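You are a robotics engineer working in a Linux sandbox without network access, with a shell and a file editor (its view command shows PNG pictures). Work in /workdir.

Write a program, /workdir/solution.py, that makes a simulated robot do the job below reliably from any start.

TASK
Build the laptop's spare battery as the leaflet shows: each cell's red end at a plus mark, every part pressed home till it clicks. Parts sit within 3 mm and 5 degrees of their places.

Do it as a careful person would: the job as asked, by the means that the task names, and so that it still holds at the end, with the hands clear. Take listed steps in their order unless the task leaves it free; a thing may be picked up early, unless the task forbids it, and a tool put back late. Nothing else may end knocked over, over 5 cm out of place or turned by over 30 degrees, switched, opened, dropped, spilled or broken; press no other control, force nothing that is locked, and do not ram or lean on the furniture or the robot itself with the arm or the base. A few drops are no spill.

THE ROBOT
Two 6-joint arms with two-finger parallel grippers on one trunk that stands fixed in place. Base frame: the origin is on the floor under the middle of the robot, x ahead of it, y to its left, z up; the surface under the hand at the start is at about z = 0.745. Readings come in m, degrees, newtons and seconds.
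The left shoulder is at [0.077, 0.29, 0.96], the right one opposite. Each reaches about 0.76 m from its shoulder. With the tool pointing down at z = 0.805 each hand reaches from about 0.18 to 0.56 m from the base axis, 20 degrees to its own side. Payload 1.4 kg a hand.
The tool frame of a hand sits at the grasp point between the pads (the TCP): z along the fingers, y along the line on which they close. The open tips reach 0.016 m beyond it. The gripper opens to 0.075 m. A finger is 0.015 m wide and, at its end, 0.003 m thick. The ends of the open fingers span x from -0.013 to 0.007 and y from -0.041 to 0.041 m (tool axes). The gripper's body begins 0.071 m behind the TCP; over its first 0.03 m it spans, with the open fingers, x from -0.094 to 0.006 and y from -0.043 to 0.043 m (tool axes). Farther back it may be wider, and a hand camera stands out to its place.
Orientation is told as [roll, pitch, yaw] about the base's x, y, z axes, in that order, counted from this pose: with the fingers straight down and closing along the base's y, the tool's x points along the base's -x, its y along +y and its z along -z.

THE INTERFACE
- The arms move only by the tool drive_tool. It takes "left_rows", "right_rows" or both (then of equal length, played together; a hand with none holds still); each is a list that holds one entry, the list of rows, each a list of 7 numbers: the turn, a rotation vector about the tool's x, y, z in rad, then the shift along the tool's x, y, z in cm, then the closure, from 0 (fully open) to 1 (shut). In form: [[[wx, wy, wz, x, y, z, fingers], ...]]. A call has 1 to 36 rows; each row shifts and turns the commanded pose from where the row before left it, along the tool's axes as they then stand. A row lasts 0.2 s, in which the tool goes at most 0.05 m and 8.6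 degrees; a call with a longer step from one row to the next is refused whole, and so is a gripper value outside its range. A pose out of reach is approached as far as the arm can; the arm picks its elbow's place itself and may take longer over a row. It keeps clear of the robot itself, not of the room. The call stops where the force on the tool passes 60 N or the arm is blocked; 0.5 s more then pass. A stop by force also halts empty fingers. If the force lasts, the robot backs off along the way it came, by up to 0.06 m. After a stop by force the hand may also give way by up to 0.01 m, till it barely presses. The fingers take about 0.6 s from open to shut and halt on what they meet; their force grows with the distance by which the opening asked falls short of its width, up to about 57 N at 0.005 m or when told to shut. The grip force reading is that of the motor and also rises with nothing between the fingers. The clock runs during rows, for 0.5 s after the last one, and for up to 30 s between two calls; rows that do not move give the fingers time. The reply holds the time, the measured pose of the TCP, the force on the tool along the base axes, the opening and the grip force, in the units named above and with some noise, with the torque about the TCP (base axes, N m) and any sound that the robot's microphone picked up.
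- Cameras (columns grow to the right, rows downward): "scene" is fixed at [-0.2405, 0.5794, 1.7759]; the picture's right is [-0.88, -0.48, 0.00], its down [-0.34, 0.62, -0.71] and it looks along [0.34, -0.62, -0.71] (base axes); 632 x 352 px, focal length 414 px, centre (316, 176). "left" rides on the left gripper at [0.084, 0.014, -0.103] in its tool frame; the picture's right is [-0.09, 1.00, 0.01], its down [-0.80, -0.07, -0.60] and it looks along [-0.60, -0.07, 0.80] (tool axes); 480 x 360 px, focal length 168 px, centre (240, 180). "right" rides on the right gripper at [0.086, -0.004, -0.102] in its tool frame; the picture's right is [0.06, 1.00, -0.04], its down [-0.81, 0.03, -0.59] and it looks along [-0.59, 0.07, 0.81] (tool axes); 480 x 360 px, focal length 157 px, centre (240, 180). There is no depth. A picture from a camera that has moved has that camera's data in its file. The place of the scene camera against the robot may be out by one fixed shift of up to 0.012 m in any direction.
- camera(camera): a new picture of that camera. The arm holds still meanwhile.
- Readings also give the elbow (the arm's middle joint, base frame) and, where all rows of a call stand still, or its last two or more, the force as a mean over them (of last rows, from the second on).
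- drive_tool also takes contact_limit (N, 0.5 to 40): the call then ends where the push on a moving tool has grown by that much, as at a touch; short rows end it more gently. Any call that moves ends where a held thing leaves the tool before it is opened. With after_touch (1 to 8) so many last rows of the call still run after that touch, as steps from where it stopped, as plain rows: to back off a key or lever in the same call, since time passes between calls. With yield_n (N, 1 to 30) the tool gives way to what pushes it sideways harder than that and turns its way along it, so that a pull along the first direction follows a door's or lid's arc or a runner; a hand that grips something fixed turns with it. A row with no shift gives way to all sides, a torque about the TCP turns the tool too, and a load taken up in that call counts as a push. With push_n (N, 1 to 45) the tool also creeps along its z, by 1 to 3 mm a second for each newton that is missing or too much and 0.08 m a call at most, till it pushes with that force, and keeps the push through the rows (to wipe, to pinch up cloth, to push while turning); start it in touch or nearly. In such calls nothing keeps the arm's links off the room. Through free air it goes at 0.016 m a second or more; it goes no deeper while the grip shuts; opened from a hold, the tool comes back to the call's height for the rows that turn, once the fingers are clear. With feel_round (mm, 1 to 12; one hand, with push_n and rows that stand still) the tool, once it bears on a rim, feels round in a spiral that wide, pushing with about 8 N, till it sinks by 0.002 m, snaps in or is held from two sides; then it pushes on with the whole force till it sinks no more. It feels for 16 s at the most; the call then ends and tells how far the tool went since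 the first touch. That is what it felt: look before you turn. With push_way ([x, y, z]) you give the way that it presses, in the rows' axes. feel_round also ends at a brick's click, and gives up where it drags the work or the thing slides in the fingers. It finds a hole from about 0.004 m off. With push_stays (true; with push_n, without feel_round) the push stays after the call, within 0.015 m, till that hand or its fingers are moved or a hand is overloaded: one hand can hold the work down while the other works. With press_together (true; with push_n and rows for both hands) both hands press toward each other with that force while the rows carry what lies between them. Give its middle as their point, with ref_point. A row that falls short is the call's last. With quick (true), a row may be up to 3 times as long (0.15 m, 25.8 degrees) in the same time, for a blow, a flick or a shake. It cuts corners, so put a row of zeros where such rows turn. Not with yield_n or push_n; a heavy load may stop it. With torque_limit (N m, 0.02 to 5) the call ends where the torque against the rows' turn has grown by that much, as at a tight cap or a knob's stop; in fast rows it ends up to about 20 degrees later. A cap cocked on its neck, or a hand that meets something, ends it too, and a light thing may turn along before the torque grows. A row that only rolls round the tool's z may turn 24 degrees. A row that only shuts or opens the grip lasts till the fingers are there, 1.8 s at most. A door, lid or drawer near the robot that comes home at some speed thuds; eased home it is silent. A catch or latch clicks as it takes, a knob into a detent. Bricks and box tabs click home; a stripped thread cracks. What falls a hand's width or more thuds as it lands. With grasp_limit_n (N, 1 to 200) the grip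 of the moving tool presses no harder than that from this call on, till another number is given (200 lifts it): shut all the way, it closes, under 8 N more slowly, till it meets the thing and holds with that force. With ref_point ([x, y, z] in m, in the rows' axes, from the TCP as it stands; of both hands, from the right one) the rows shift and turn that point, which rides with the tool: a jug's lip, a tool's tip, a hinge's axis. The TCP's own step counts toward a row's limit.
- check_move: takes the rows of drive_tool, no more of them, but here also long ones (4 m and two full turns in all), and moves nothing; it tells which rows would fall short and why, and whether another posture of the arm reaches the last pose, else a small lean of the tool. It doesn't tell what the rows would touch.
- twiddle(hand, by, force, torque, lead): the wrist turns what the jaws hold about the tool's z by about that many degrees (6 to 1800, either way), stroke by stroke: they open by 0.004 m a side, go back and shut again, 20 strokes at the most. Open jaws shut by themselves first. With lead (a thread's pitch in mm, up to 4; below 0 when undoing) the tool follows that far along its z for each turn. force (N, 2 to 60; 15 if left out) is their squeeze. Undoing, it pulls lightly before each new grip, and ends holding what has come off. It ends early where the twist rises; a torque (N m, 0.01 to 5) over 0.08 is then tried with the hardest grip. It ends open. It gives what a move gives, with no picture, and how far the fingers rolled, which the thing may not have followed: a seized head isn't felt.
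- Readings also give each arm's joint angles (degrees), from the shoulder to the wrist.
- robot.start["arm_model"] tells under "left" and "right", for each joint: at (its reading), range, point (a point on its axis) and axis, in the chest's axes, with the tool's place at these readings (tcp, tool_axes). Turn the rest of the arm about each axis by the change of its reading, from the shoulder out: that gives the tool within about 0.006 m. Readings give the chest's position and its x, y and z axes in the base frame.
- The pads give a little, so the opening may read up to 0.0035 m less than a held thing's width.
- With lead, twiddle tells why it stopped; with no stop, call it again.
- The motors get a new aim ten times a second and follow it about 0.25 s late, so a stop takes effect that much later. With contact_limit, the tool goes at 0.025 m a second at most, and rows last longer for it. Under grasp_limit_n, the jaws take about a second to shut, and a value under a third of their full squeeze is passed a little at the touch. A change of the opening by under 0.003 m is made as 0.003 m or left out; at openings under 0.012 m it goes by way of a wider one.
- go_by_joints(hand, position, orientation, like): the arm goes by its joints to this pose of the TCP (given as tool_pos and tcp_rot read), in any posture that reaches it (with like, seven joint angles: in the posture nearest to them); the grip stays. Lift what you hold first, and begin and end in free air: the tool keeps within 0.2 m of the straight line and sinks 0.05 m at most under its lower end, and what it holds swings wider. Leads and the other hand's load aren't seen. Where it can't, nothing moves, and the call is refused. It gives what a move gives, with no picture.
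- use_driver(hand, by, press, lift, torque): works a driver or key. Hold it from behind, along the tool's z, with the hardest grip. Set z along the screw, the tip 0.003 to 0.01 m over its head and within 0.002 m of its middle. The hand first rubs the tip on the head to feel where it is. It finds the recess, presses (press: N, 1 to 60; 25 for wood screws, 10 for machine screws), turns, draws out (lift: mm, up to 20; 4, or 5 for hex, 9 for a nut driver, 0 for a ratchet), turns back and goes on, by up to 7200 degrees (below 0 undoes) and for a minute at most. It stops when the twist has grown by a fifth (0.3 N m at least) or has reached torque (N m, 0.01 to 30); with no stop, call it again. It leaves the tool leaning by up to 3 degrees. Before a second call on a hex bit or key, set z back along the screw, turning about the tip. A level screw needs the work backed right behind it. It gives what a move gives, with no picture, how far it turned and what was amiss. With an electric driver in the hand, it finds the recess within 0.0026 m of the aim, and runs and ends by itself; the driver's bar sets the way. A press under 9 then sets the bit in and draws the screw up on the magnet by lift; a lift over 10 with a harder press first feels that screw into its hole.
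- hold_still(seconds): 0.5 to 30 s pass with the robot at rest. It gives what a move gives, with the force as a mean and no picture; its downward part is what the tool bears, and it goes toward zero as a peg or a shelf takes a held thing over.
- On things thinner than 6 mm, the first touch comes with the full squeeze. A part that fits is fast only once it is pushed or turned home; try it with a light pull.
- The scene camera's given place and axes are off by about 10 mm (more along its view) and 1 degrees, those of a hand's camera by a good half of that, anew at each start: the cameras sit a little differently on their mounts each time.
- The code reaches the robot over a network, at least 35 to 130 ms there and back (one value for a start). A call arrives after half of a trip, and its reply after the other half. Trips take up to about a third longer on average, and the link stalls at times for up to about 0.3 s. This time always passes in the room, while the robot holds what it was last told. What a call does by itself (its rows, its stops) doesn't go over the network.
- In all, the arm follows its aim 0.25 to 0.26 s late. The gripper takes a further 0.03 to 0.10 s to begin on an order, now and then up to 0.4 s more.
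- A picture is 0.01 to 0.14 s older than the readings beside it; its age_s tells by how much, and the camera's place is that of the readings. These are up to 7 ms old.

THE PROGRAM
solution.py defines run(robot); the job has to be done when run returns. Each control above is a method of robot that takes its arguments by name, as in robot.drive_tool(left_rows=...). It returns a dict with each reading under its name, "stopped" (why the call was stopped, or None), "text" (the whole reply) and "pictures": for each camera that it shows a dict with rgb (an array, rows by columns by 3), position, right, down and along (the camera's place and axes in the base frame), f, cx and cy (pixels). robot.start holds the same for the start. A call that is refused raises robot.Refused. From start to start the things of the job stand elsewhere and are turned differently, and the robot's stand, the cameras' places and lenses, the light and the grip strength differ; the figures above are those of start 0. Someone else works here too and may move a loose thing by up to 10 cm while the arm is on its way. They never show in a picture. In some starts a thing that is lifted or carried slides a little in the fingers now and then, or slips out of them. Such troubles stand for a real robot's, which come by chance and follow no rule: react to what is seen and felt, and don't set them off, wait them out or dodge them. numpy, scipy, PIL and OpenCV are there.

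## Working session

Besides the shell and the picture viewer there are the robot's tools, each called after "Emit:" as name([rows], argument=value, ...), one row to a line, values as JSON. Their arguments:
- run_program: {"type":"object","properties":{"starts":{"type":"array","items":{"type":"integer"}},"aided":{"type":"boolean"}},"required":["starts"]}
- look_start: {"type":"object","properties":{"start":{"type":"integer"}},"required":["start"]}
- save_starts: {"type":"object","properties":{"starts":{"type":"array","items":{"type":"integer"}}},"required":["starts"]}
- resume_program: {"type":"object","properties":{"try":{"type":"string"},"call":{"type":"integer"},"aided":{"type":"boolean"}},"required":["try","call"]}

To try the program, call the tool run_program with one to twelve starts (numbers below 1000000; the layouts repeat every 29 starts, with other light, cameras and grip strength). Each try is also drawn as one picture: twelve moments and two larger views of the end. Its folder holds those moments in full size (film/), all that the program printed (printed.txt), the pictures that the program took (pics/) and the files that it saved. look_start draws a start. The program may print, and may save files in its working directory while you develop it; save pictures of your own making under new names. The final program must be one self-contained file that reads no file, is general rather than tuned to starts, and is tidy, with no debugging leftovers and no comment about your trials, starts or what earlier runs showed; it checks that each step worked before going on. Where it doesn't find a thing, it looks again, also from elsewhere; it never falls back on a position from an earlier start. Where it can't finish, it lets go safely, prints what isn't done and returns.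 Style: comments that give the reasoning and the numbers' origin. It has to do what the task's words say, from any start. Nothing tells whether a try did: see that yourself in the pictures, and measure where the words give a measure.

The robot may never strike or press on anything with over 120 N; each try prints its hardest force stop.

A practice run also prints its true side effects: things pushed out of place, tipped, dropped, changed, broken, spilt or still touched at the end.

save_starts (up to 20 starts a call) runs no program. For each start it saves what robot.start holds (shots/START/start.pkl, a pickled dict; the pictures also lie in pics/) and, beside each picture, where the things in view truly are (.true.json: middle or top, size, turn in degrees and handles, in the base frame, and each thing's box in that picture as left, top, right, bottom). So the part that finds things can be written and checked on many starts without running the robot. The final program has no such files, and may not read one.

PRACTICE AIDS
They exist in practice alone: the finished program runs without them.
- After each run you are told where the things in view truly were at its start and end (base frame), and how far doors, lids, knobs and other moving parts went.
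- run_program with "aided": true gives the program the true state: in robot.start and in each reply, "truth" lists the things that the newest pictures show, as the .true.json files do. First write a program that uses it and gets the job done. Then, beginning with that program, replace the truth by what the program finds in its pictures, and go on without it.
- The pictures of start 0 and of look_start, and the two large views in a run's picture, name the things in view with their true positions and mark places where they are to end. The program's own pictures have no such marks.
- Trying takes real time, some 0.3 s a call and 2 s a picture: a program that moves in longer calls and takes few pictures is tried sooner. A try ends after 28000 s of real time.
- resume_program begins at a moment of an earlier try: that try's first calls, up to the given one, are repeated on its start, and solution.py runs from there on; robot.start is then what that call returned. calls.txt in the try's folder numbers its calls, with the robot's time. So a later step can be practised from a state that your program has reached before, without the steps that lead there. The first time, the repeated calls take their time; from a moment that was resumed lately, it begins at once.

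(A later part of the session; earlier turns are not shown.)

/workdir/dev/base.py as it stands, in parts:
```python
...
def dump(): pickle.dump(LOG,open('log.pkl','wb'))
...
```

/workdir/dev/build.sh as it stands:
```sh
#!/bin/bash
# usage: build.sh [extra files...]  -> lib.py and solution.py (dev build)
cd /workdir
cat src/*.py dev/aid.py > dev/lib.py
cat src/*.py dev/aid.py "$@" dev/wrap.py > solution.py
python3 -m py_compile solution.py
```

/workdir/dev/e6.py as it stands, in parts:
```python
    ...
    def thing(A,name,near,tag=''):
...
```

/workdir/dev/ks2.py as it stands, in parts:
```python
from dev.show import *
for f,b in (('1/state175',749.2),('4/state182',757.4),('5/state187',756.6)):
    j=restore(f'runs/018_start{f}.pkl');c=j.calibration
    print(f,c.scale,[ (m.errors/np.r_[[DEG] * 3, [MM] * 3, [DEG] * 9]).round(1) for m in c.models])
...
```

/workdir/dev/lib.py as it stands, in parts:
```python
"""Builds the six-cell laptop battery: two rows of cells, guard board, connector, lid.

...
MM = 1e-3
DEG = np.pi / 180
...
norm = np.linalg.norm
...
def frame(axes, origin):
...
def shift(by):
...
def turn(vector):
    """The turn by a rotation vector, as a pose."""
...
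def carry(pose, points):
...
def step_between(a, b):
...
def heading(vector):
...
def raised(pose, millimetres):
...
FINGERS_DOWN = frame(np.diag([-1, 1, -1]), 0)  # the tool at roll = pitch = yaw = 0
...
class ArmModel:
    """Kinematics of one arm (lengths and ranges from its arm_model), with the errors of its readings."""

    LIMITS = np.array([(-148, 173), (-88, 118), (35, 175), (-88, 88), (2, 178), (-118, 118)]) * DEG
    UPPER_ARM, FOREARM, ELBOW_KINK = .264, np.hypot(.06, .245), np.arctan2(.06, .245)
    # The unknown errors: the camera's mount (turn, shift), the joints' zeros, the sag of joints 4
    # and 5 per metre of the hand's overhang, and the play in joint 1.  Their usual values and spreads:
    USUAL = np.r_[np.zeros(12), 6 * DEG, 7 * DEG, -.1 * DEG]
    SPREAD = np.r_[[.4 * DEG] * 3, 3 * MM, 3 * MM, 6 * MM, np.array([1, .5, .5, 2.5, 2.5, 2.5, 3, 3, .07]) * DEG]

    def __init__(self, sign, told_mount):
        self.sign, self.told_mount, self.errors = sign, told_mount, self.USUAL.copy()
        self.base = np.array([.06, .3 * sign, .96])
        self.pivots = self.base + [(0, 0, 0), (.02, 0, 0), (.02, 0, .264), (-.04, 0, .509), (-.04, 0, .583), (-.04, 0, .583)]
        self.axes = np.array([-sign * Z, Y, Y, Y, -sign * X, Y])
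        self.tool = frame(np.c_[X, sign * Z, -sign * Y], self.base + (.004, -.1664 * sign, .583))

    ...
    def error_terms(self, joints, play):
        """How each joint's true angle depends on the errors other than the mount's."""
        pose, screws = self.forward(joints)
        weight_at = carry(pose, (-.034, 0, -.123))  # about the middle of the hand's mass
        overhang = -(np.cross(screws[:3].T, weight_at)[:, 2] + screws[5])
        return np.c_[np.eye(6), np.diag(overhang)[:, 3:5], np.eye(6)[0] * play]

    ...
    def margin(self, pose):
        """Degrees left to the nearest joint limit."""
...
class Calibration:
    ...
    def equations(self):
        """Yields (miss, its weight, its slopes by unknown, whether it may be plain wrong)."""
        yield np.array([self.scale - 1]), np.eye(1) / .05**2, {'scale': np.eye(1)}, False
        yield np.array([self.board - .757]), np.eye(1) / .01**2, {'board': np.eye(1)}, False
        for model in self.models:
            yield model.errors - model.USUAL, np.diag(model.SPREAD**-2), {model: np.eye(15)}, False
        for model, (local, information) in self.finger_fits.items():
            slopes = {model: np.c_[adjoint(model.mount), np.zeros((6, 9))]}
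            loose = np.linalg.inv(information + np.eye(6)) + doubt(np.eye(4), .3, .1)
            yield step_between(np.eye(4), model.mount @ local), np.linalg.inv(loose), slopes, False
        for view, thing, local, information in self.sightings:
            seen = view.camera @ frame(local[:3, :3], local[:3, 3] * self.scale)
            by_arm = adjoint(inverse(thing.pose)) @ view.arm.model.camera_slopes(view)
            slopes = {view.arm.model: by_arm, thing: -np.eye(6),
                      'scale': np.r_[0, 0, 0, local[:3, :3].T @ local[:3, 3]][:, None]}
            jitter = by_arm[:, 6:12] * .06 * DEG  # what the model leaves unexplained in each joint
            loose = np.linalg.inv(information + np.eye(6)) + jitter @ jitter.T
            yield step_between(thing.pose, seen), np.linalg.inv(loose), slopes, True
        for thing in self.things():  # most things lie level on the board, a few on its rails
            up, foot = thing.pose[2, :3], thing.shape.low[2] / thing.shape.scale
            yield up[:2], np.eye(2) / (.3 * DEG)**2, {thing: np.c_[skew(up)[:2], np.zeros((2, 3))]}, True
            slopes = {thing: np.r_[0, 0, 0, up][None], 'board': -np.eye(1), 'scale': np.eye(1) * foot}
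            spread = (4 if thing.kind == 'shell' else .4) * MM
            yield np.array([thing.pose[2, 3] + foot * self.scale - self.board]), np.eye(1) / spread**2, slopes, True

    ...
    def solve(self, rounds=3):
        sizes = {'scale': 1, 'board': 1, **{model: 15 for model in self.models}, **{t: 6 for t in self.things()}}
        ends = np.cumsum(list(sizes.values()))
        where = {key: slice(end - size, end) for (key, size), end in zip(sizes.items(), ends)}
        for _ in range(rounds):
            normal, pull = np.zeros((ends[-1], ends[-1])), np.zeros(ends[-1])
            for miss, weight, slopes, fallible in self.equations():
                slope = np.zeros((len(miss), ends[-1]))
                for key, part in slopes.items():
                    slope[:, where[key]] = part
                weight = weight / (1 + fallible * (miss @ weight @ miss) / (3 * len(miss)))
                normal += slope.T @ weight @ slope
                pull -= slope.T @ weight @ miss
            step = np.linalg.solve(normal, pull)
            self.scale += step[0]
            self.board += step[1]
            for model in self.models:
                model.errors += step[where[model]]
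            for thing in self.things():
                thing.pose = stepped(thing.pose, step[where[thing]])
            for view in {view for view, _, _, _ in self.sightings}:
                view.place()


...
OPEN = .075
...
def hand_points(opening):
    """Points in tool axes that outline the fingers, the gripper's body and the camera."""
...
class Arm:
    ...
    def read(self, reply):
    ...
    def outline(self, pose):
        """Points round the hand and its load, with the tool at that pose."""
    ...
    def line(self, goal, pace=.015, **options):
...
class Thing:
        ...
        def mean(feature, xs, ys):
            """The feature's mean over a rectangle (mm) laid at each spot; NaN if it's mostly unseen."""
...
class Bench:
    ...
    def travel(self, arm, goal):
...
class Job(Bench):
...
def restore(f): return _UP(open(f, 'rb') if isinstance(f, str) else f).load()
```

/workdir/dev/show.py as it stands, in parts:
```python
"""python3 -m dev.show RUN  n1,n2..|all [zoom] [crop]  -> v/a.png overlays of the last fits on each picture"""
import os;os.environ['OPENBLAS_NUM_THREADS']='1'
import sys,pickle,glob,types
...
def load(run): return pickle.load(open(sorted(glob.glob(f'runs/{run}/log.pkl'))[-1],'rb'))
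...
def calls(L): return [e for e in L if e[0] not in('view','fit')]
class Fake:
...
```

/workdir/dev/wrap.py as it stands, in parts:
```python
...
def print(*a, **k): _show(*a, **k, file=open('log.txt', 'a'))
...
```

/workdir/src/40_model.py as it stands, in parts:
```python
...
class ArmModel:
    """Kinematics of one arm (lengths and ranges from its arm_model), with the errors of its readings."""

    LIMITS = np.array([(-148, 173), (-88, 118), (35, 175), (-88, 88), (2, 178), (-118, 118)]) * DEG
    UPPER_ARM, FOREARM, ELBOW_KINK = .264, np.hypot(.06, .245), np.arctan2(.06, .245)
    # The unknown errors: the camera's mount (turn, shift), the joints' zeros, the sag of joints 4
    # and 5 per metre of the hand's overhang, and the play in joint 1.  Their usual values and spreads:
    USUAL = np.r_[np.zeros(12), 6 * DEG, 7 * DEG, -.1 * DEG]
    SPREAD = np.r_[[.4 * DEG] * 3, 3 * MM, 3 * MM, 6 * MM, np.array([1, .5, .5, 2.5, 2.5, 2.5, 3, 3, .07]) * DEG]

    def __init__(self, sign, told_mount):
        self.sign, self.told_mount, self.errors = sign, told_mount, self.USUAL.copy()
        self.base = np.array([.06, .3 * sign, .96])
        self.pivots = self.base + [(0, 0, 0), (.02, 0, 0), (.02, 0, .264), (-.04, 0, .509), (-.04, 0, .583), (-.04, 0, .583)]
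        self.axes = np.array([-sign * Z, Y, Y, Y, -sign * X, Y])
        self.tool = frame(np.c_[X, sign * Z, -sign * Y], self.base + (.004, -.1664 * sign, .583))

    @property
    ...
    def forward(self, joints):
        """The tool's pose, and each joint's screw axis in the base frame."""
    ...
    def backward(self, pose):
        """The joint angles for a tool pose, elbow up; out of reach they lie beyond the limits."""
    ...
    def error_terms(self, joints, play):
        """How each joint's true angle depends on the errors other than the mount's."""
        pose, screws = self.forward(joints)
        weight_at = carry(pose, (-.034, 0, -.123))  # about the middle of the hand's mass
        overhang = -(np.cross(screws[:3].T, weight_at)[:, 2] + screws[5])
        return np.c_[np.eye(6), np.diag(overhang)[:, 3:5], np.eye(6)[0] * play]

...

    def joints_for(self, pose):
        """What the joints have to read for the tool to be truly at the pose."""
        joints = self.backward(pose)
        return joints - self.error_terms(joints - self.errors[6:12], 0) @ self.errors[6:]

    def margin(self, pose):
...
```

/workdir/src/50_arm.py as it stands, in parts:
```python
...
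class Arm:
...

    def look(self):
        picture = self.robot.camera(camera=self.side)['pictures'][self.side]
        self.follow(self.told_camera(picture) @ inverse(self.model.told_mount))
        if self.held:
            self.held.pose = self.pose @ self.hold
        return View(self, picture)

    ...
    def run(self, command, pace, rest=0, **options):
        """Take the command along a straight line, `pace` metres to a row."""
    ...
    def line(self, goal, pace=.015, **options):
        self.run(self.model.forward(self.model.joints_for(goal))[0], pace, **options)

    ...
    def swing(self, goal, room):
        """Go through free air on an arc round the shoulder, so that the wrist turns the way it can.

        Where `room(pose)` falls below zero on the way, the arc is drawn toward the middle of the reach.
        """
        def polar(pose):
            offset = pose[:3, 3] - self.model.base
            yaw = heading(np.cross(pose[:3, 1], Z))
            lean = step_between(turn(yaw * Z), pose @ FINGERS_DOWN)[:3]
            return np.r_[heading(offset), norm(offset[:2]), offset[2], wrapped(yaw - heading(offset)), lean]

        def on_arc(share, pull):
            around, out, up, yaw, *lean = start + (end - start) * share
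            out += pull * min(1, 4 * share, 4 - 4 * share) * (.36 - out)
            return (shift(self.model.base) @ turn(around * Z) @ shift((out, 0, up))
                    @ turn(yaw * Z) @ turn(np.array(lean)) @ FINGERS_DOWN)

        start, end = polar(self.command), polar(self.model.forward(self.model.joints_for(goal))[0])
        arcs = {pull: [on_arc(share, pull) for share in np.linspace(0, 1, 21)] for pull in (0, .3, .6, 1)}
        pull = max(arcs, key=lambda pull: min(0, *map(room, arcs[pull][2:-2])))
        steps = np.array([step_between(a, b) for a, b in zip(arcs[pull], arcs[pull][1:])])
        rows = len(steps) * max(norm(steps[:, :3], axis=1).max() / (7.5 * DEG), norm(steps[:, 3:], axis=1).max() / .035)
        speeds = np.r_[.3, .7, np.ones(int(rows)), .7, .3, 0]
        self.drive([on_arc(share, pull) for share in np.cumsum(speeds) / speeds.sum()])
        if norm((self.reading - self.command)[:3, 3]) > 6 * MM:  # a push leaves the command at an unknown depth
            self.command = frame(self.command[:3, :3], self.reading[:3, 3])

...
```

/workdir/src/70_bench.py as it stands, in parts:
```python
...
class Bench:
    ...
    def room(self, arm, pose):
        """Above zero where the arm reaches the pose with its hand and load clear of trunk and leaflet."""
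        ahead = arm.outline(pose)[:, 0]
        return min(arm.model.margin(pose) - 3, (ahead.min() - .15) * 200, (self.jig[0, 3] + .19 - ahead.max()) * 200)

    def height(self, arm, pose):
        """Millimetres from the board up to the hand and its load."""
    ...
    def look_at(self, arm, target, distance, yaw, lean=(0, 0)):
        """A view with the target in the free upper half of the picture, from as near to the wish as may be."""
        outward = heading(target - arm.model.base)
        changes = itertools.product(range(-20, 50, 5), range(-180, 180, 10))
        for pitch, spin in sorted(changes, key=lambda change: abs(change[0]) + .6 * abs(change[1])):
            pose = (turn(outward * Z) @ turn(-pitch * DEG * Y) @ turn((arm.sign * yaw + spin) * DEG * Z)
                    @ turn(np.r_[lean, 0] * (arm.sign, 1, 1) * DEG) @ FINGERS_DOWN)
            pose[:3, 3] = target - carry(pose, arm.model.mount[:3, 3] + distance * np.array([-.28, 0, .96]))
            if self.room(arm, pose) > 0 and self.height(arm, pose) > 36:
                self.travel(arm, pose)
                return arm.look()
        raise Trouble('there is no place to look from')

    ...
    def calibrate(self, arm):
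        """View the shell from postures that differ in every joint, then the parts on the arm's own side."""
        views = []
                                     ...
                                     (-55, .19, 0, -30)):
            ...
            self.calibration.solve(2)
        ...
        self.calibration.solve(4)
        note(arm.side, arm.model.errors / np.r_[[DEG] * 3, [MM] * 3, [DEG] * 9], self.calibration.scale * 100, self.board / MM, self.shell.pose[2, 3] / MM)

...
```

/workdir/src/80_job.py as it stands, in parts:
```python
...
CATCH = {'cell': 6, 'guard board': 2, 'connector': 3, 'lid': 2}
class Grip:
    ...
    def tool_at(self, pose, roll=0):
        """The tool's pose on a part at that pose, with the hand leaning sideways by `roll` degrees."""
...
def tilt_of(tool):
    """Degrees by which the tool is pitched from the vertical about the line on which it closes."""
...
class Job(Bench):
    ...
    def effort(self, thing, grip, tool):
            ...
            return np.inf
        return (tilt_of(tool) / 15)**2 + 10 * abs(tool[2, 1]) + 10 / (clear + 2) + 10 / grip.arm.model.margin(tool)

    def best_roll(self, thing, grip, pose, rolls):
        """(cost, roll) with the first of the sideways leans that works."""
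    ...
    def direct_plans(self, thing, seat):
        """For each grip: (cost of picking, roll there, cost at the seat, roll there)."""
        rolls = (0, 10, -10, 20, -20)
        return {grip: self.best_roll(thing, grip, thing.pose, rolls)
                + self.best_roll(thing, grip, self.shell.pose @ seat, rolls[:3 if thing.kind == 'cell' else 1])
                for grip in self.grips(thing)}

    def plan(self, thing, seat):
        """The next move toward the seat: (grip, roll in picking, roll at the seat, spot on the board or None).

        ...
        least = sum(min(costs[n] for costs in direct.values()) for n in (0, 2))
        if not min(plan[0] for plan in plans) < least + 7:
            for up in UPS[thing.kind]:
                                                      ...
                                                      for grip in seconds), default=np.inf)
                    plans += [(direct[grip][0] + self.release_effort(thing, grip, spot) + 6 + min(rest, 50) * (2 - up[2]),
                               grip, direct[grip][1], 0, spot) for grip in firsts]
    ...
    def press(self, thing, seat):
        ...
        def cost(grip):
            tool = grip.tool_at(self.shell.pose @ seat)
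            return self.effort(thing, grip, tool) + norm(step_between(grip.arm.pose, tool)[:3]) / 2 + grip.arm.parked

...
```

View /workdir/v/a.png

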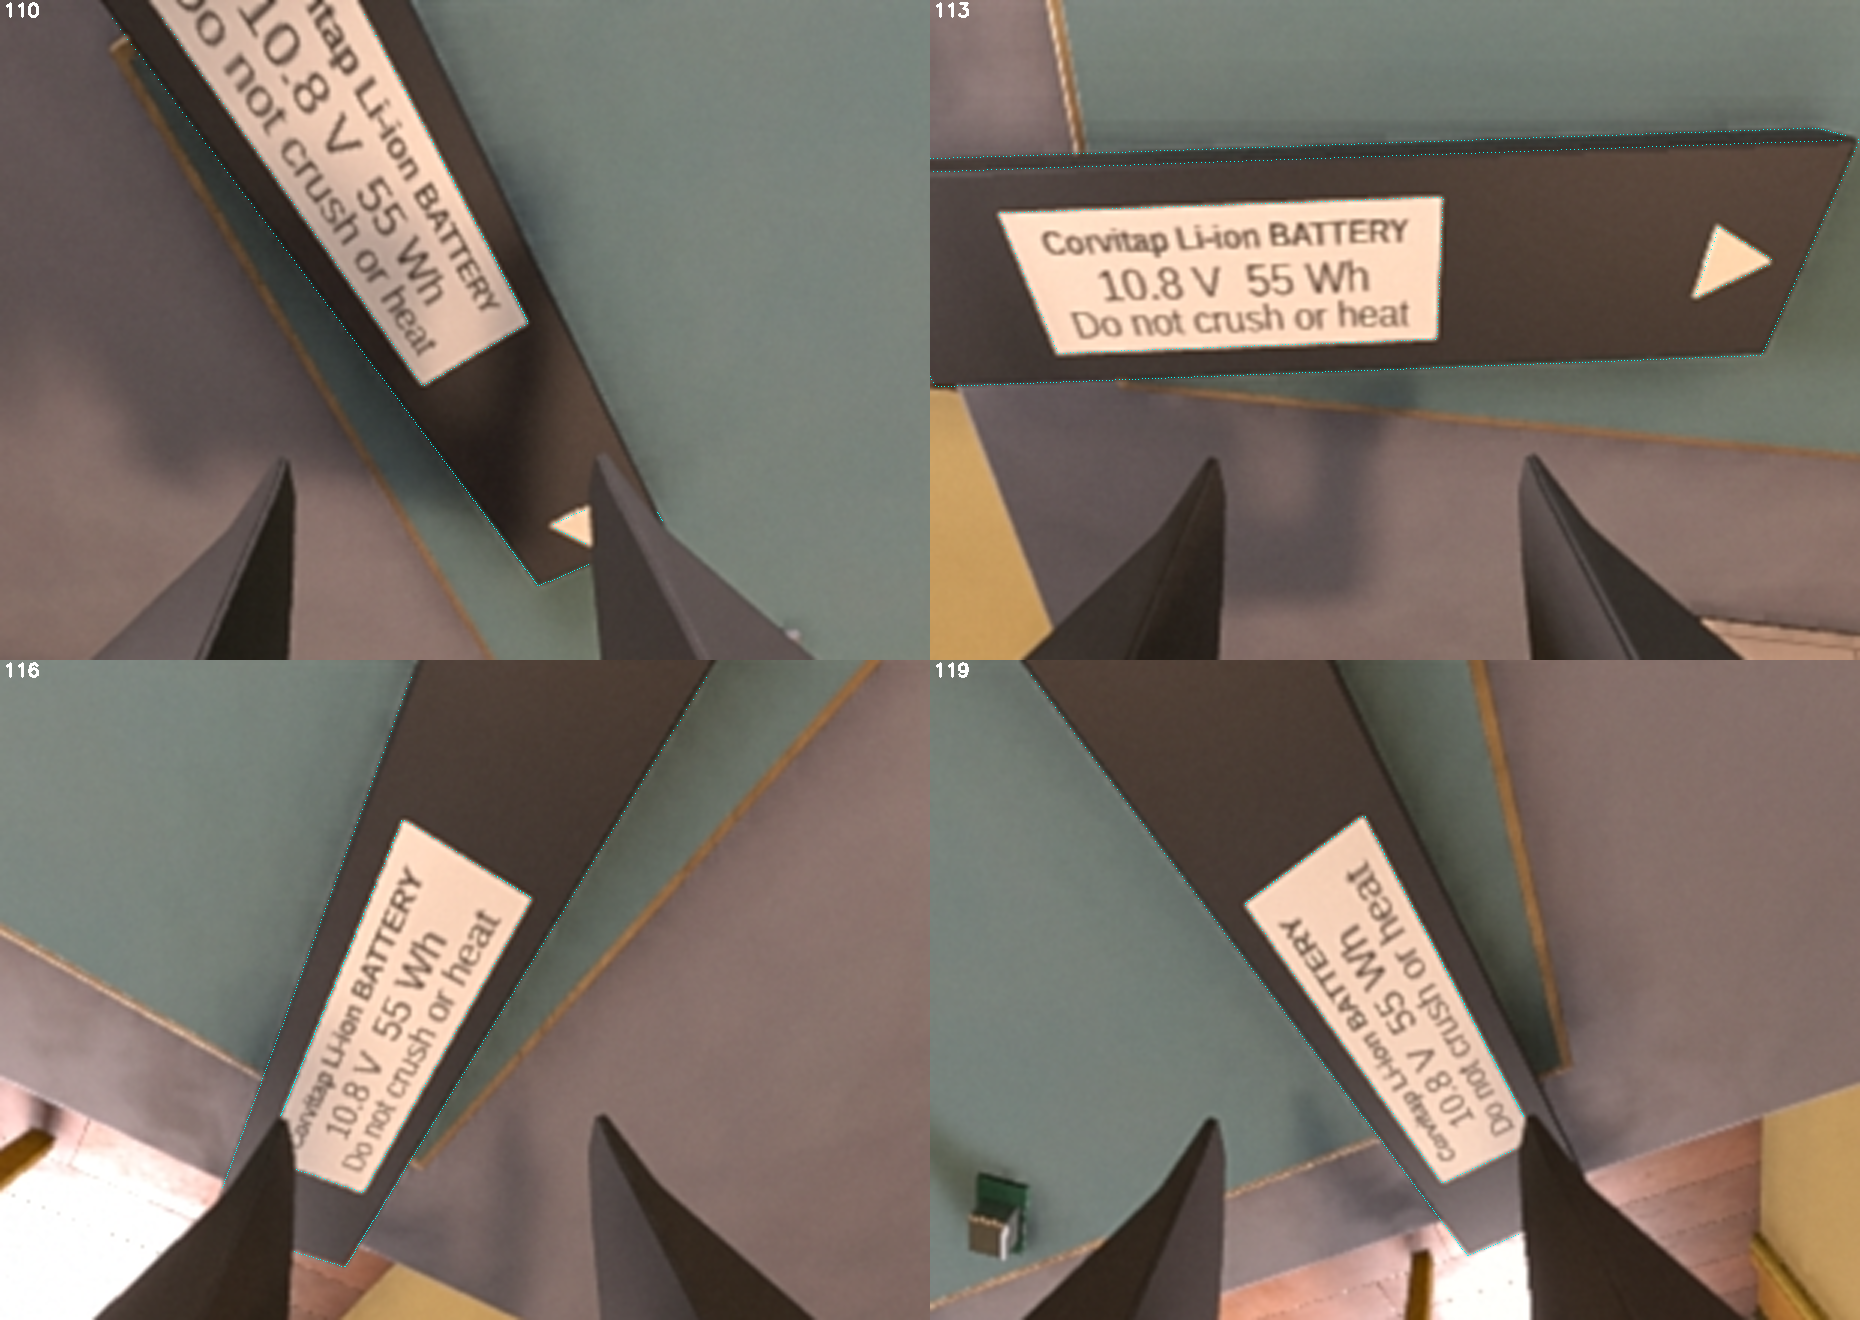

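```bash
cd /workdir && cat > dev/ks3.py <<'P'
import os;os.environ['OPENBLAS_NUM_THREADS']='1'
import sys
s=open('dev/lib.py').read()
s=s.replace("np.eye(6)[0] * play]","np.eye(6)[0] * play, np.diag(overhang-.35)[:, 1:3], np.diag(overhang)[:, 5:6]]").replace("-.1 * DEG]","-.1 * DEG,0,0,0]").replace("3, 3, .07])","3, 3, .07,%s])"%sys.argv[1]).replace("np.eye(15)","np.eye(18)").replace("(6, 9)","(6, 12)").replace("model: 15","model: 18")
exec(s)
np.set_printoptions(suppress=True,linewidth=200,precision=2)
for f,b in (('1/state175',749.2),('4/state182',757.4),('5/state187',756.6)):
    j=restore(f'runs/018_start{f}.pkl');c=j.calibration
    for m in c.models: m.errors=np.r_[m.errors,0,0,0]
    c.solve(6)
    print(f,c.scale,c.board*1e3-b,'chi',sum(min(m@w@m,30) for m,w,_,_ in c.equations()))
    for m in c.models: print((m.errors/np.r_[[DEG] * 3, [MM] * 3, [DEG] * 12]).round(1))
    R={}
    for view,t,local,inf in c.sightings:
        seen=view.camera @ frame(local[:3, :3], local[:3, 3] * c.scale)
        h={'shell':0,'cell':9.1,'lid':8.7,'guard board':7.3,'connector':7.15}[t.kind]*c.scale
        R.setdefault((t.kind,view.arm.side,norm(local[:3,3])>.23),[]).append(seen[2,3]*1e3-h-b)
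    print({k[0][:4]+k[1][0]+'nf'[int(k[2])]:(round(float(np.mean(v)),1),round(float(np.std(v)),1)) for k,v in R.items()})
P
python3 dev/ks3.py .001,.001,.001; python3 dev/ks3.py 3,3,10
```

```text
1/state175 0.9314571766255879 -3.502139329973261 chi 246.63382294038982
[ 0.1 -0.4 -0.2 -0.3 -3.3 -6.7  1.2 -0.   0.7 -0.7  1.5  1.2  5.7  7.5 -0.1  0.  -0.   0. ]
[ 0.9 -0.  -0.1  5.1 -6.2 -7.2 -0.9  0.7 -0.3  2.5  0.4  1.9  5.   8.7 -0.1  0.   0.  -0. ]
{'shellf': (-2.3, 0.0), 'shelln': (-1.9, 0.3), 'celllf': (-3.3, 1.0), 'shelrf': (-2.9, 0.0), 'shelrn': (-1.6, 0.3), 'lidrf': (-4.7, 0.4), 'guarrn': (0.0, 0.4), 'connrn': (-2.8, 0.8), 'cellln': (-3.7, 0.7)}
4/state182 0.9370332171863525 -0.6058564347846414 chi 271.55809790848144
[-0.3  0.1 -0.2 -8.  -0.4 13.  -0.1  0.6 -0.3  4.2  1.9  0.8  7.   9.6 -0.2  0.   0.   0. ]
[-0.1  0.  -0.1  0.4 -0.5 -4.5  0.6  0.4 -0.   2.1 -0.4 -1.7  7.5  8.2 -0.1  0.  -0.   0. ]
{'shellf': (0.6, 0.0), 'shelln': (0.8, 0.4), 'celllf': (-1.1, 1.4), 'shelrf': (0.8, 0.0), 'shelrn': (0.8, 0.5), 'lidrf': (-2.8, 0.7), 'lidrn': (-2.1, 0.2), 'guarrn': (1.1, 0.6), 'connrn': (-1.3, 0.2), 'cellln': (-0.5, 1.3)}
5/state187 0.9354555510284515 -4.000570808115754 chi 327.4539851397937
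[ 0.1  0.1  0.2  1.6 -3.4 -3.9 -1.7  0.9 -0.6 -0.1 -1.   0.5  6.  12.  -0.1  0.   0.   0. ]
[ 0.1  0.4 -0.5  2.9 -4.1 -6.1 -0.   0.2  0.3 -3.4 -1.6  1.2  8.1  6.8 -0.1  0.   0.   0. ]
{'shellf': (-2.6, 0.0), 'shelln': (-1.9, 0.4), 'celllf': (-2.9, 1.4), 'shelrf': (-1.9, 0.0), 'shelrn': (-2.0, 0.8), 'lidrf': (-7.2, 1.6), 'lidrn': (-5.0, 0.5), 'guarrn': (-1.8, 0.5), 'connrn': (-3.8, 0.5), 'cellln': (-3.9, 1.0)}
1/state175 0.9315621390186964 -2.4537531644441515 chi 241.1666006296141
[ 0.1 -0.4 -0.2 -0.3 -3.3 -6.7  1.2 -0.2  0.3 -0.5  1.5  1.2  6.7  7.7 -0.1  1.  -3.3  2.7]
[ 0.9 -0.  -0.1  5.1 -6.2 -7.2 -1.   0.5 -0.3  2.6  0.4  1.9  5.   8.8 -0.1  0.8 -0.4 -0.4]
{'shellf': (-1.0, 0.0), 'shelln': (-0.8, 0.3), 'celllf': (-2.2, 1.0), 'shelrf': (-1.7, 0.0), 'shelrn': (-0.5, 0.3), 'lidrf': (-3.4, 0.3), 'guarrn': (1.1, 0.4), 'connrn': (-1.5, 0.8), 'cellln': (-2.7, 0.7)}
4/state182 0.9370934791072698 0.24442111726318672 chi 250.09775585876605
[-0.3  0.1 -0.2 -8.1 -0.3 13.  -0.   0.4 -0.2  4.2  1.8  0.8  7.2  9.3 -0.2  0.3  0.4  5.2]
[-0.2  0.  -0.   0.4 -0.5 -4.5  0.6  0.  -0.1  2.3 -0.4 -1.7  8.3  9.3 -0.1  1.9 -1.9  1.8]
{'shellf': (1.6, 0.0), 'shelln': (1.8, 0.4), 'celllf': (-0.2, 1.3), 'shelrf': (1.8, 0.0), 'shelrn': (1.9, 0.3), 'lidrf': (-0.9, 0.5), 'lidrn': (-0.5, 0.2), 'guarrn': (2.6, 0.7), 'connrn': (0.4, 0.2), 'cellln': (0.4, 1.2)}
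5/state187 0.9353429955226048 -1.5929217828467017 chi 305.5446739629706
[ 0.1  0.2  0.2  1.5 -3.3 -3.8 -1.5  0.3 -0.4  0.  -1.1  0.5  5.7 12.3 -0.1  1.6  0.5  6. ]
[ 0.1  0.3 -0.5  2.9 -4.1 -6.   0.  -0.3  0.3 -3.  -1.6  1.2  9.2  8.9 -0.1  2.5 -1.   2.9]
{'shellf': (-0.6, 0.0), 'shelln': (0.2, 0.4), 'celllf': (-0.5, 1.2), 'shelrf': (0.2, 0.0), 'shelrn': (0.0, 0.6), 'lidrf': (-4.4, 1.3), 'lidrn': (-3.0, 0.3), 'guarrn': (0.7, 0.5), 'connrn': (-1.7, 0.4), 'cellln': (-1.5, 1.0)}
```

```bash
cd /workdir && python3 - <<'P'
from dev.ed import *
sub('src/40_model.py',"""the joints' zeros, the sag of joints 4
    # and 5 per metre of the hand's overhang, and the play in joint 1.  Their usual values and spreads:
    USUAL = np.r_[np.zeros(12), 6 * DEG, 7 * DEG, -.1 * DEG]
    SPREAD = np.r_[[.4 * DEG] * 3, 3 * MM, 3 * MM, 6 * MM, np.array([1, .5, .5, 2.5, 2.5, 2.5, 3, 3, .07]) * DEG]
""","""the joints' zeros, the sag of joints 2
    # to 6 per metre of the hand's overhang, and the play in joint 1.  Their usual values and spreads:
    USUAL = np.r_[np.zeros(12), 1.3, 0, 7, 9, 4, -.1] * DEG
    SPREAD = np.r_[[.4 * DEG] * 3, 3 * MM, 3 * MM, 6 * MM,
                   np.array([1, .5, .5, 2.5, 2.5, 2.5, .8, .7, 2.5, 2.5, 3, .07]) * DEG]
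""","np.diag(overhang)[:, 3:5]","np.diag(overhang)[:, 1:]","np.eye(15)","np.eye(18)","(6, 9)","(6, 12)","model: 15","model: 18")
P
dev/build.sh; python3 - <<'P'
from dev.show import *
L=load('018_start7');C=calls(L);job=Job(Fake(L[0][2]));a=job.arms[1]
print(C[-1][2]['text'][:900])
for e in C[-8:]:
    if e[0]=='drive_tool':
        a.read(e[2]);print(a.joints/DEG,a.reading[:3,3],e[2]['right_tcp_rot'],a.outline(a.reading).min(0),a.outline(a.reading).max(0))
P
```

```text
time: 202.9
left_tool_pos: [0.2952, 0.4624, 1.0046]
left_tcp_rot: [1.4, 1.5, -2.4]
left_contact_force: [0.0, -2.1, -0.1]
left_moment: [0.01, 0.0, -0.05]
left_grip_width: 0.075
left_grasp_force: 0.0
left_joint angles: [-28.9, 11.7, 0.0, 86.4, 82.5, 91.9, -31.3]
left_elbow: [0.124, 0.3351, 1.2189]
right_tool_pos: [0.2084, -0.4123, 0.8429]
right_tcp_rot: [17.1, -9.5, 66.5]
right_contact_force: [1.0, 0.0, -0.4]
right_moment: [0.01, -0.01, 0.01]
right_grip_width: 0.075
right_grasp_force: 0.1
right_joint angles: [-30.1, 6.2, 0.0, 132.7, 59.3, 83.0, -99.2]
right_elbow: [0.102, -0.324, 1.222]
right hand out of reach, approached as far as the arm can: row 30 (row 30: the arm would meet the robot's body; short by 0.008 m and 2.0 degrees)
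right joints allow a turn about the tool's z of: [130.0, 0.0]
chest position: [-0.0001, -0.0002, 0.9601]
chest axes: [[1.0, 0.0, 0.0], [0.0, 1.0, 0.0], [0.0, 0.0,
[-17.42  36.83  87.45  55.01  89.53 -12.92] [ 0.41 -0.42  0.84] [0.3, -0.8, -4.5] [ 0.3  -0.48  0.83] [ 0.51 -0.36  0.97]
[-27.73  36.21  89.43  54.    89.52  36.67] [ 0.41 -0.45  0.84] [0.6, 0.0, -64.4] [ 0.32 -0.56  0.82] [ 0.49 -0.33  0.96]
[-34.02  23.9  108.89  46.91  89.3   90.09] [ 0.37 -0.46  0.84] [0.3, 0.7, -124.1] [ 0.28 -0.56  0.82] [ 0.47 -0.34  0.97]
[-30.12   6.13 132.77  59.32  82.95 -99.18] [ 0.21 -0.41  0.84] [17.1, -9.5, 66.5] [ 0.15 -0.56  0.82] [ 0.3  -0.33  0.96]
```

```bash
cd /workdir && ls runs/018_start7/film | tail -4; python3 -c "
from PIL import Image;import glob
f=sorted(glob.glob('runs/018_start7/film/*.png'));print([(x,Image.open(x).size) for x in f[-3:]])"
```

```text
08_137s.png
09_154s.png
10_186s.png
11_203s.png
[('runs/018_start7/film/09_154s.png', (640, 400)), ('runs/018_start7/film/10_186s.png', (640, 400)), ('runs/018_start7/film/11_203s.png', (640, 400))]
```

View /workdir/runs/018_start7/film/11_203s.png

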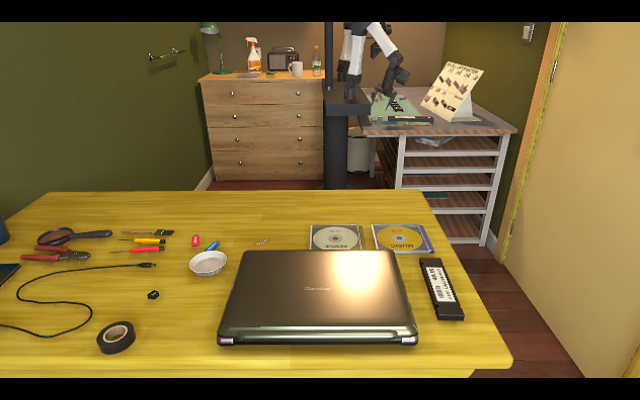

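```bash
cd /workdir && cat > dev/x5.py <<'P'
def experiment(robot):
    job = Job(robot); arm = job.arms[1]; R = np.random.default_rng(0); out = []
    job.travel(arm, shift([.32, -.3, .86]) @ FINGERS_DOWN)
    while len(out) < 500:
        p = R.uniform((.12, -.52, .77), (.27, .05, .93))
        if R.random() < .5: p[2] = R.uniform(.77, .84)
        pose = shift(p) @ turn((heading(p - arm.model.base) + R.uniform(-115, 115) * DEG) * Z) @ turn(R.uniform(-1, 1, 3) * (20, 35, 0) * DEG) @ FINGERS_DOWN
        if arm.model.margin(pose) < 2 or arm.outline(pose)[:, 0].min() < .08: continue
        row = [*(step_between(arm.command, pose) * (1, 1, 1, 100, 100, 100)).tolist(), 0]
        r = robot.r.check_move(right_rows=[[row]]); out.append((pose, r['text']))
    pickle.dump(out, open('chk.pkl', 'wb'))
P
dev/build.sh dev/x5.py
```

```text
(no output)
```

Emit:
run_program(starts=[7], aided=true)

```text
start 7: the program ran to its end; ended at 80 s after 502 calls; force stops 0; side effects: none; picture: runs/019_start7/film.png
truly, at the start (base frame, m): battery cell middle [0.263, 0.19, 0.768], turned -92.0 degrees; battery cell middle [0.323, 0.188, 0.768], turned 88.0 degrees; battery cell middle [0.429, 0.243, 0.768], turned 43.0 degrees; battery cell middle [0.28, 0.067, 0.768], turned -104.0 degrees; battery cell middle [0.32, 0.103, 0.768], turned 88.0 degrees; battery cell middle [0.465, 0.11, 0.768], turned 45.0 degrees; battery connector middle [0.228, -0.38, 0.767], turned 125.0 degrees; battery lid middle [0.384, -0.425, 0.769], turned -9.0 degrees; battery shell middle [0.369, -0.113, 0.768], turned -92.0 degrees; teal battery work board middle [0.329, -0.112, 0.756], turned -92.0 degrees; battery leaflet middle [0.668, -0.218, 0.881], turned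 -83.0 degrees; hinge pack middle [0.525, -0.38, 0.63], turned -47.0 degrees; socket pack middle [0.584, -0.318, 0.631], turned -44.0 degrees
truly, at the end (base frame, m): battery cell middle [0.263, 0.19, 0.768], turned -92.0 degrees; battery cell middle [0.323, 0.188, 0.768], turned 88.0 degrees; battery cell middle [0.429, 0.243, 0.768], turned 43.0 degrees; battery cell middle [0.28, 0.067, 0.768], turned -104.0 degrees; battery cell middle [0.32, 0.103, 0.768], turned 88.0 degrees; battery cell middle [0.465, 0.11, 0.768], turned 45.0 degrees; battery connector middle [0.228, -0.38, 0.767], turned 125.0 degrees; battery lid middle [0.384, -0.425, 0.769], turned -9.0 degrees; battery shell middle [0.369, -0.113, 0.768], turned -92.0 degrees; teal battery work board middle [0.329, -0.112, 0.756], turned -92.0 degrees; hinge pack middle [0.525, -0.38, 0.63], turned -47.0 degrees; battery leaflet middle [0.668, -0.218, 0.881], turned -83.0 degrees; socket pack middle [0.584, -0.318, 0.631], turned -44.0 degrees; parcel tray middle [0.584, -0.318, 0.624], turned -44.0 degrees; water bottle middle [-0.114, 0.564, 0.96], turned 31.0 degrees
```

```bash
cd /workdir && python3 - <<'P'
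from dev.show import *
import re,collections
D=pickle.load(open('runs/019_start7/chk.pkl','rb'))
c=collections.Counter(re.sub(r'[-\d.]+','#',t)[:150] for p,t in D)
for k,v in c.most_common(8): print(v,repr(k))
P
```

```text
304 'every row is in reach'
192 "right hand would fall short: row # (row #: the arm would meet the robot's body; short by # m and # degrees; no clear posture reaches the last pose fro"
4 "right hand would fall short: row # (row #: the arm would meet the robot's body; short by # m and # degrees; another posture of the arm reaches the las"
```

```bash
cd /workdir && cat > /tmp/b.py <<'P'
from dev.show import *
import re
from scipy.optimize import minimize
D=pickle.load(open('runs/019_start7/chk.pkl','rb'))
m=ArmModel(-1,np.eye(4))
bad=np.array(['no clear' in t for p,t in D]);ok=np.array(['every' in t for p,t in D])
P=np.array([p for p,t in D]);H=hand_points(OPEN)
parts={'fing':H[:56],'body':H[56:68],'cam':H[68:],'wrist':np.array([(-.044,0,-.1664)])}
im=np.full((1200,1400,3),255,'u1')
for k,(n,h) in enumerate(parts.items()):
    for p,b,o in zip(P,bad,ok):
        q=carry(p,h);q=q[q[:,0].argmin()]
        if b or o: cv2.circle(im,(int((q[1]+.6)*2000),int(k*300+(q[0]-.05)*1300)),3,(0,0,255) if b else (0,160,0),-1)
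    for x in (.1,.15,.2): cv2.line(im,(0,int(k*300+(x-.05)*1300)),(1400,int(k*300+(x-.05)*1300)),(0,0,0));cv2.putText(im,n+str(x),(0,int(k*300+(x-.05)*1300)),0,.7,(0,0,0))
for y in np.arange(-.5,.1,.1): cv2.line(im,(int((y+.6)*2000),0),(int((y+.6)*2000),1200),(200,200,200))
cv2.imwrite('v/a.png',cv2.resize(im,None,fx=.7,fy=.7,interpolation=cv2.INTER_AREA))
P
PYTHONPATH=. python3 /tmp/b.py
```

```text
Traceback (most recent call last):
  File "/tmp/b.py", line 1, in <module>
    from dev.show import *
  File "/workdir/dev/show.py", line 4, in <module>
    from dev.lib import *
  File "/workdir/dev/lib.py", line 14, in <module>
    import cv2
ModuleNotFoundError: No module named 'cv2'
```

View /workdir/v/a.png

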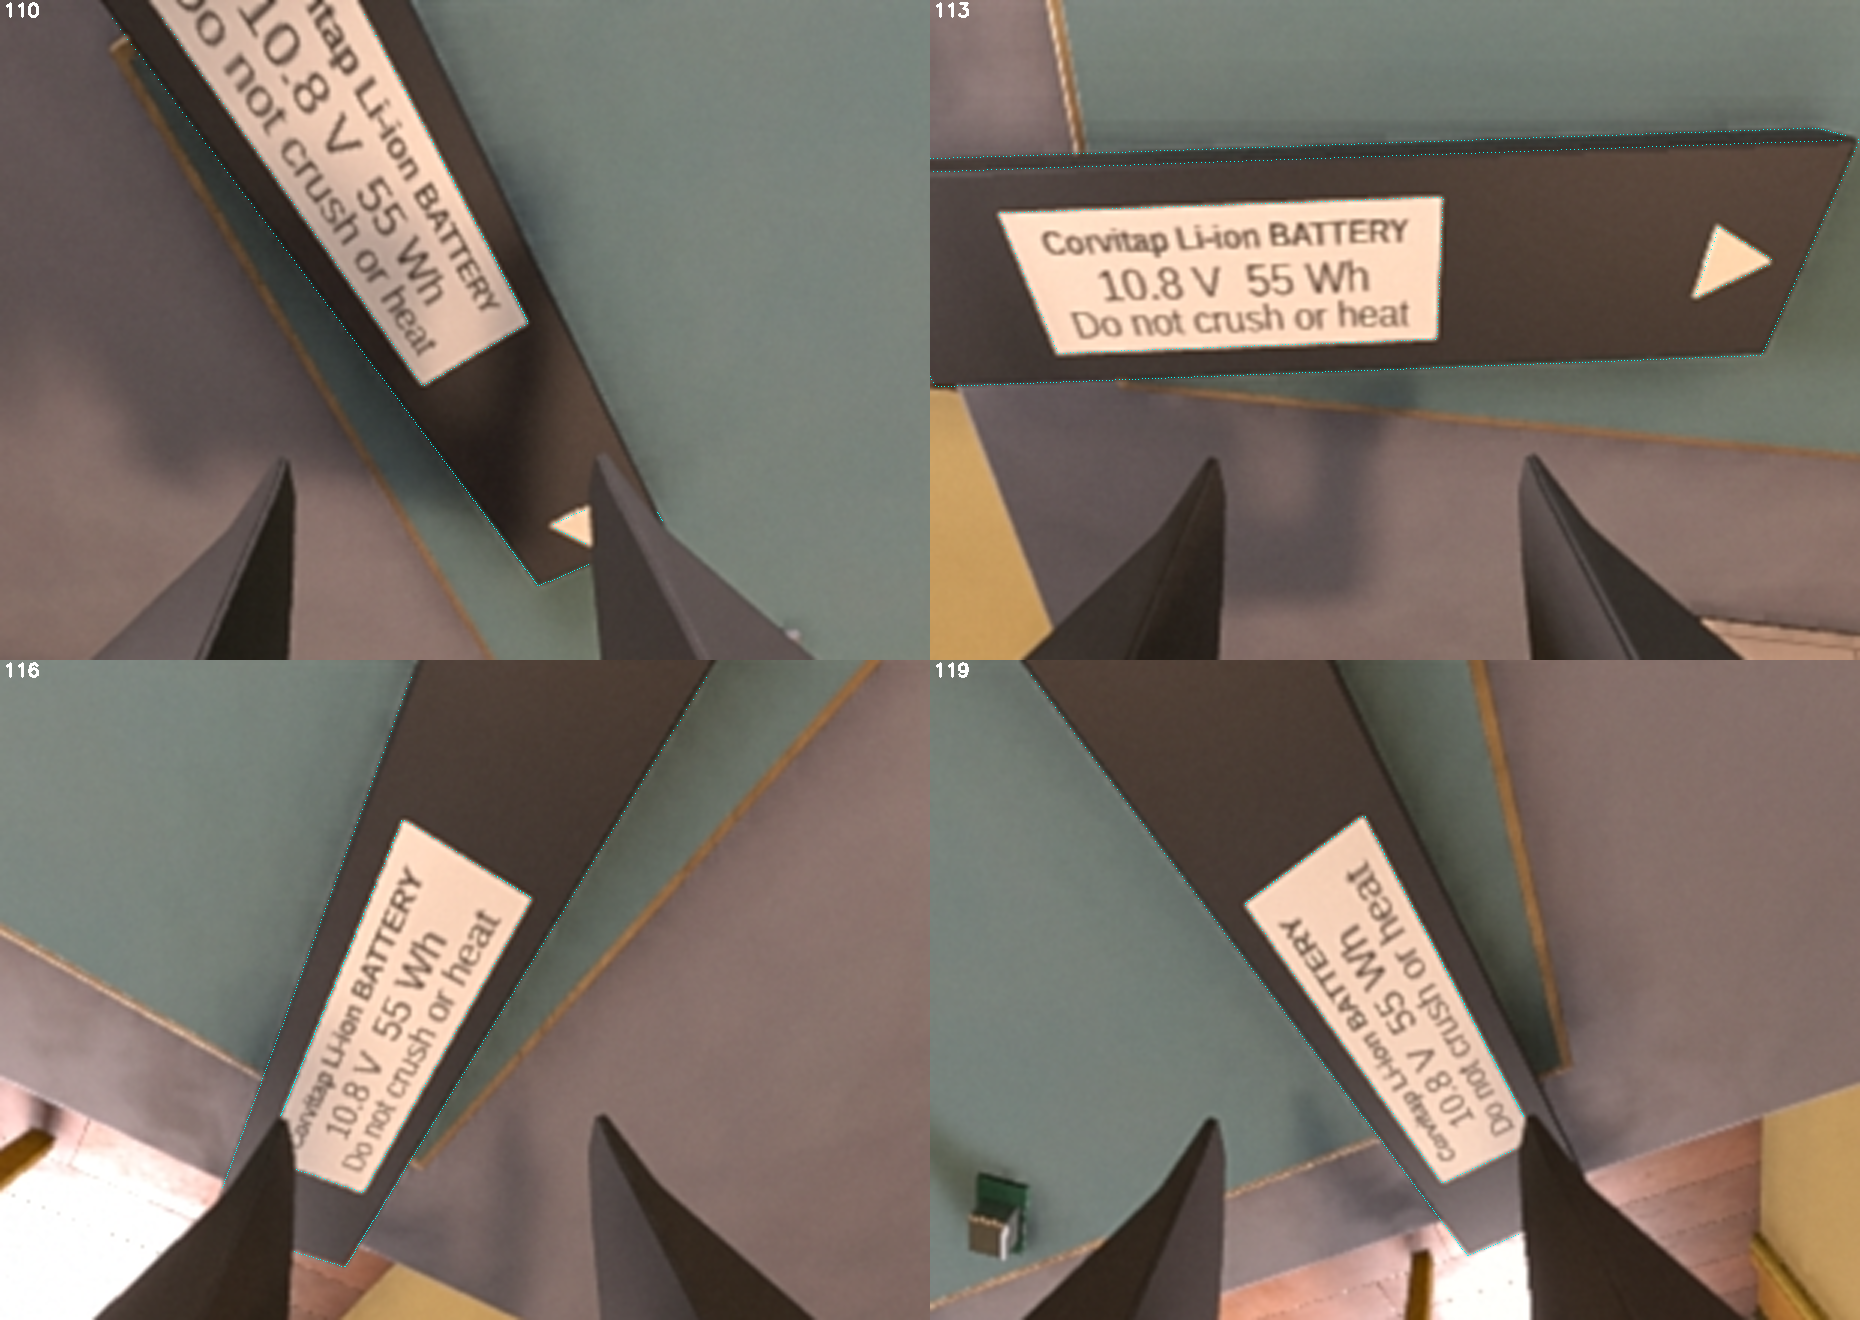

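```bash
cd /workdir && cat > dev/b.py <<'P'
from dev.show import *
from scipy.optimize import differential_evolution as de
D=[d for d in pickle.load(open('runs/019_start7/chk.pkl','rb')) if 'another' not in d[1]]
bad=np.array(['no clear' in t for p,t in D]);H=hand_points(OPEN)
Q=np.array([carry(p,H) for p,t in D]);W=np.array([carry(p,(-.044,0,-.1664)) for p,t in D])
def dist(v):
    x,y,z0,z1,r,rf,rc=v
    e=np.stack([Q[...,0]-x,abs(Q[...,1])-y,np.maximum(z0-Q[...,2],Q[...,2]-z1)],-1)
    d=norm(np.maximum(e,0),axis=-1)+np.minimum(e.max(-1),0)
    return (d-np.r_[[rf]*56,[r]*12,[rc]*12]).min(1)
f=lambda v:np.logaddexp(0,dist(v)*np.where(bad,1,-1)/.003).sum()
r=de(f,[(.05,.2),(.3,.5),(.7,.95),(.85,1.1),(0,.06),(0,.06),(-.03,.06)],seed=0,maxiter=120,tol=1e-3);d=dist(r.x)
print(r.x*1e3,r.fun,np.sort(d[bad])[-12:]*1e3,np.sort(d[~bad])[:12]*1e3)
P
python3 -m dev.b
```

```text
[136.36 432.56 799.12 850.    42.2   25.53  -6.06] 93.45645257195997 [ 1.36  1.91  2.28  2.61  3.52  4.37  5.08  7.43  8.96 13.88 41.36 45.92] [-10.81  -6.76  -5.27  -5.07  -4.79  -3.2   -3.02  -2.77  -2.37  -2.29  -2.06  -1.52]
```

```bash
cd /workdir && cat > dev/b.py <<'P'
from dev.show import *
from scipy.optimize import differential_evolution as de
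D=[d for d in pickle.load(open('runs/019_start7/chk.pkl','rb')) if 'another' not in d[1]]
bad=np.array(['no clear' in t for p,t in D]);H=hand_points(OPEN);P=np.array([p for p,t in D])
def dist(v):
    x,y,z1,r,rb,bx0,bx1,by,bz=v
    h=np.vstack([H,list(itertools.product((bx0,bx1),(-by,by),(bz,)))])
    Q=h@P[:,:3,:3].transpose(0,2,1)+P[:,None,:3,3];Q[...,1]=abs(Q[...,1])
    return np.minimum(norm(np.maximum(Q-(x,y,z1),0),axis=-1)-r,norm(Q[...,:2]-(.06,.3),axis=-1)-rb).min(1)
f=lambda v:np.logaddexp(0,dist(v)*np.where(bad,1,-1)/.003).sum()
r=de(f,[(.05,.2),(.3,.5),(.8,1.),(0,.05),(0,.12),(-.13,-.04),(-.04,.05),(0,.1),(-.2,-.04)],seed=0,maxiter=150,tol=1e-3);d=dist(r.x)
print(r.x*1e3,r.fun,np.sort(d[bad])[-12:]*1e3,np.sort(d[~bad])[:12]*1e3)
d=dist([.14,.435,.855,.032,.09,0,0,0,0]);print(np.sort(d[bad])[-12:]*1e3,np.sort(d[~bad])[:12]*1e3)
P
python3 -m dev.b
```

```text
[ 152.41  428.    847.85    7.13   40.08 -119.01  -32.26   79.55  -40.  ] 96.86830099386702 [-0.29 -0.16  0.62  1.    1.9   2.72  4.35  4.67  4.91  6.42  7.76 22.2 ] [-9.38 -7.13 -7.13 -7.13 -7.13 -7.13 -7.13 -7.13 -7.13 -7.13 -7.13 -7.13]
[-7.33 -6.84 -6.64 -4.45 -3.07 -2.61 -1.93 -1.24  2.56  5.92 12.99 14.37] [-59.3  -53.33 -52.06 -50.43 -44.61 -42.56 -39.8  -37.87 -36.31 -35.48 -32.5  -32.  ]
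```

```bash
cd /workdir && python3 - <<'P'
from dev.ed import *
sub('src/40_model.py','''    def joints_for(self, pose):
        """What the joints have to read for the tool to be truly at the pose."""
        joints = self.backward(pose)
        return joints - self.error_terms(joints - self.errors[6:12], 0) @ self.errors[6:]
''','''    def reading_for(self, pose):
        """Where the tool has to be read to be truly at the pose."""
        joints = self.backward(pose)
        return self.forward(joints - self.error_terms(joints - self.errors[6:12], 0) @ self.errors[6:])[0]
''')
sub('src/50_arm.py','self.run(self.model.forward(self.model.joints_for(goal))[0], pace','self.run(self.model.reading_for(goal), pace',
'polar(self.model.forward(self.model.joints_for(goal))[0])','polar(self.model.reading_for(goal))',
'''    def look(self):''','''    def body_gap(self, pose):
        """Millimetres to spare toward the beam that carries the arms, and their bases, as mapped with check_move."""
        points = self.outline(pose)
        if points[:, 0].min() < .22:  # the robot guards itself by its readings, so these have to be clear too
            points = np.vstack([points, self.outline(self.model.reading_for(pose))])
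        points[:, 1] = abs(points[:, 1])
        beam = norm(np.maximum(points - (.14, .435, .855), 0), axis=1) - .034
        base = norm(points[:, :2] - (.06, .3), axis=1) - .09
        return np.min([beam, base, points[:, 0] - .11]) / MM

    def look(self):''')
sub('src/70_bench.py','''        ahead = arm.outline(pose)[:, 0]
        return min(arm.model.margin(pose) - 3, (ahead.min() - .15) * 200, (self.jig[0, 3] + .19 - ahead.max()) * 200)
''','''        leaflet_gap = (self.jig[0, 3] + .19 - arm.outline(pose)[:, 0].max()) / MM
        return min(arm.model.margin(pose) - 3, arm.body_gap(pose) / 5, leaflet_gap / 5)  # a degree is about 5 mm
''',"if self.room(arm, pose) > 0 and self.height(arm, pose) > 36:","if self.room(arm, pose) > 0 and self.height(arm, pose) > 36 and arm.body_gap(pose) > 15:")
sub('src/80_job.py',"""+ self.best_roll(thing, grip, self.shell.pose @ seat, rolls[:3 if thing.kind == 'cell' else 1])""","""+ self.best_roll(thing, grip, on_catch, rolls[:3 if thing.kind == 'cell' else 1])""",
"""        rolls = (0, 10, -10, 20, -20)
""","""        rolls, on_catch = (0, 10, -10, 20, -20), raised(self.shell.pose @ seat, CATCH[thing.kind])
""","            tool = grip.tool_at(self.shell.pose @ seat)\n","            tool = raised(grip.tool_at(self.shell.pose @ seat), CATCH[thing.kind])\n",
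"""        return (tilt_of(tool) / 15)**2 + 10 * abs(tool[2, 1]) + 10 / (clear + 2) + 10 / grip.arm.model.margin(tool)""",
"""        cramped = 1 / (clear + 2) + 1 / grip.arm.model.margin(tool) + 2 / (grip.arm.body_gap(tool) + 3)
        return (tilt_of(tool) / 15)**2 + 10 * abs(tool[2, 1]) + 10 * cramped""",
"min(rest, 50) * (2 - up[2])","min(rest, 50) * (2 - up[2])","if not min(plan[0] for plan in plans) < least + 7:","if least < np.inf and min(plan[0] for plan in plans) > least + 7:")
sub('src/70_bench.py',"[DEG] * 9]","[DEG] * 12]")
P
dev/build.sh
```

```text
(no output)
```

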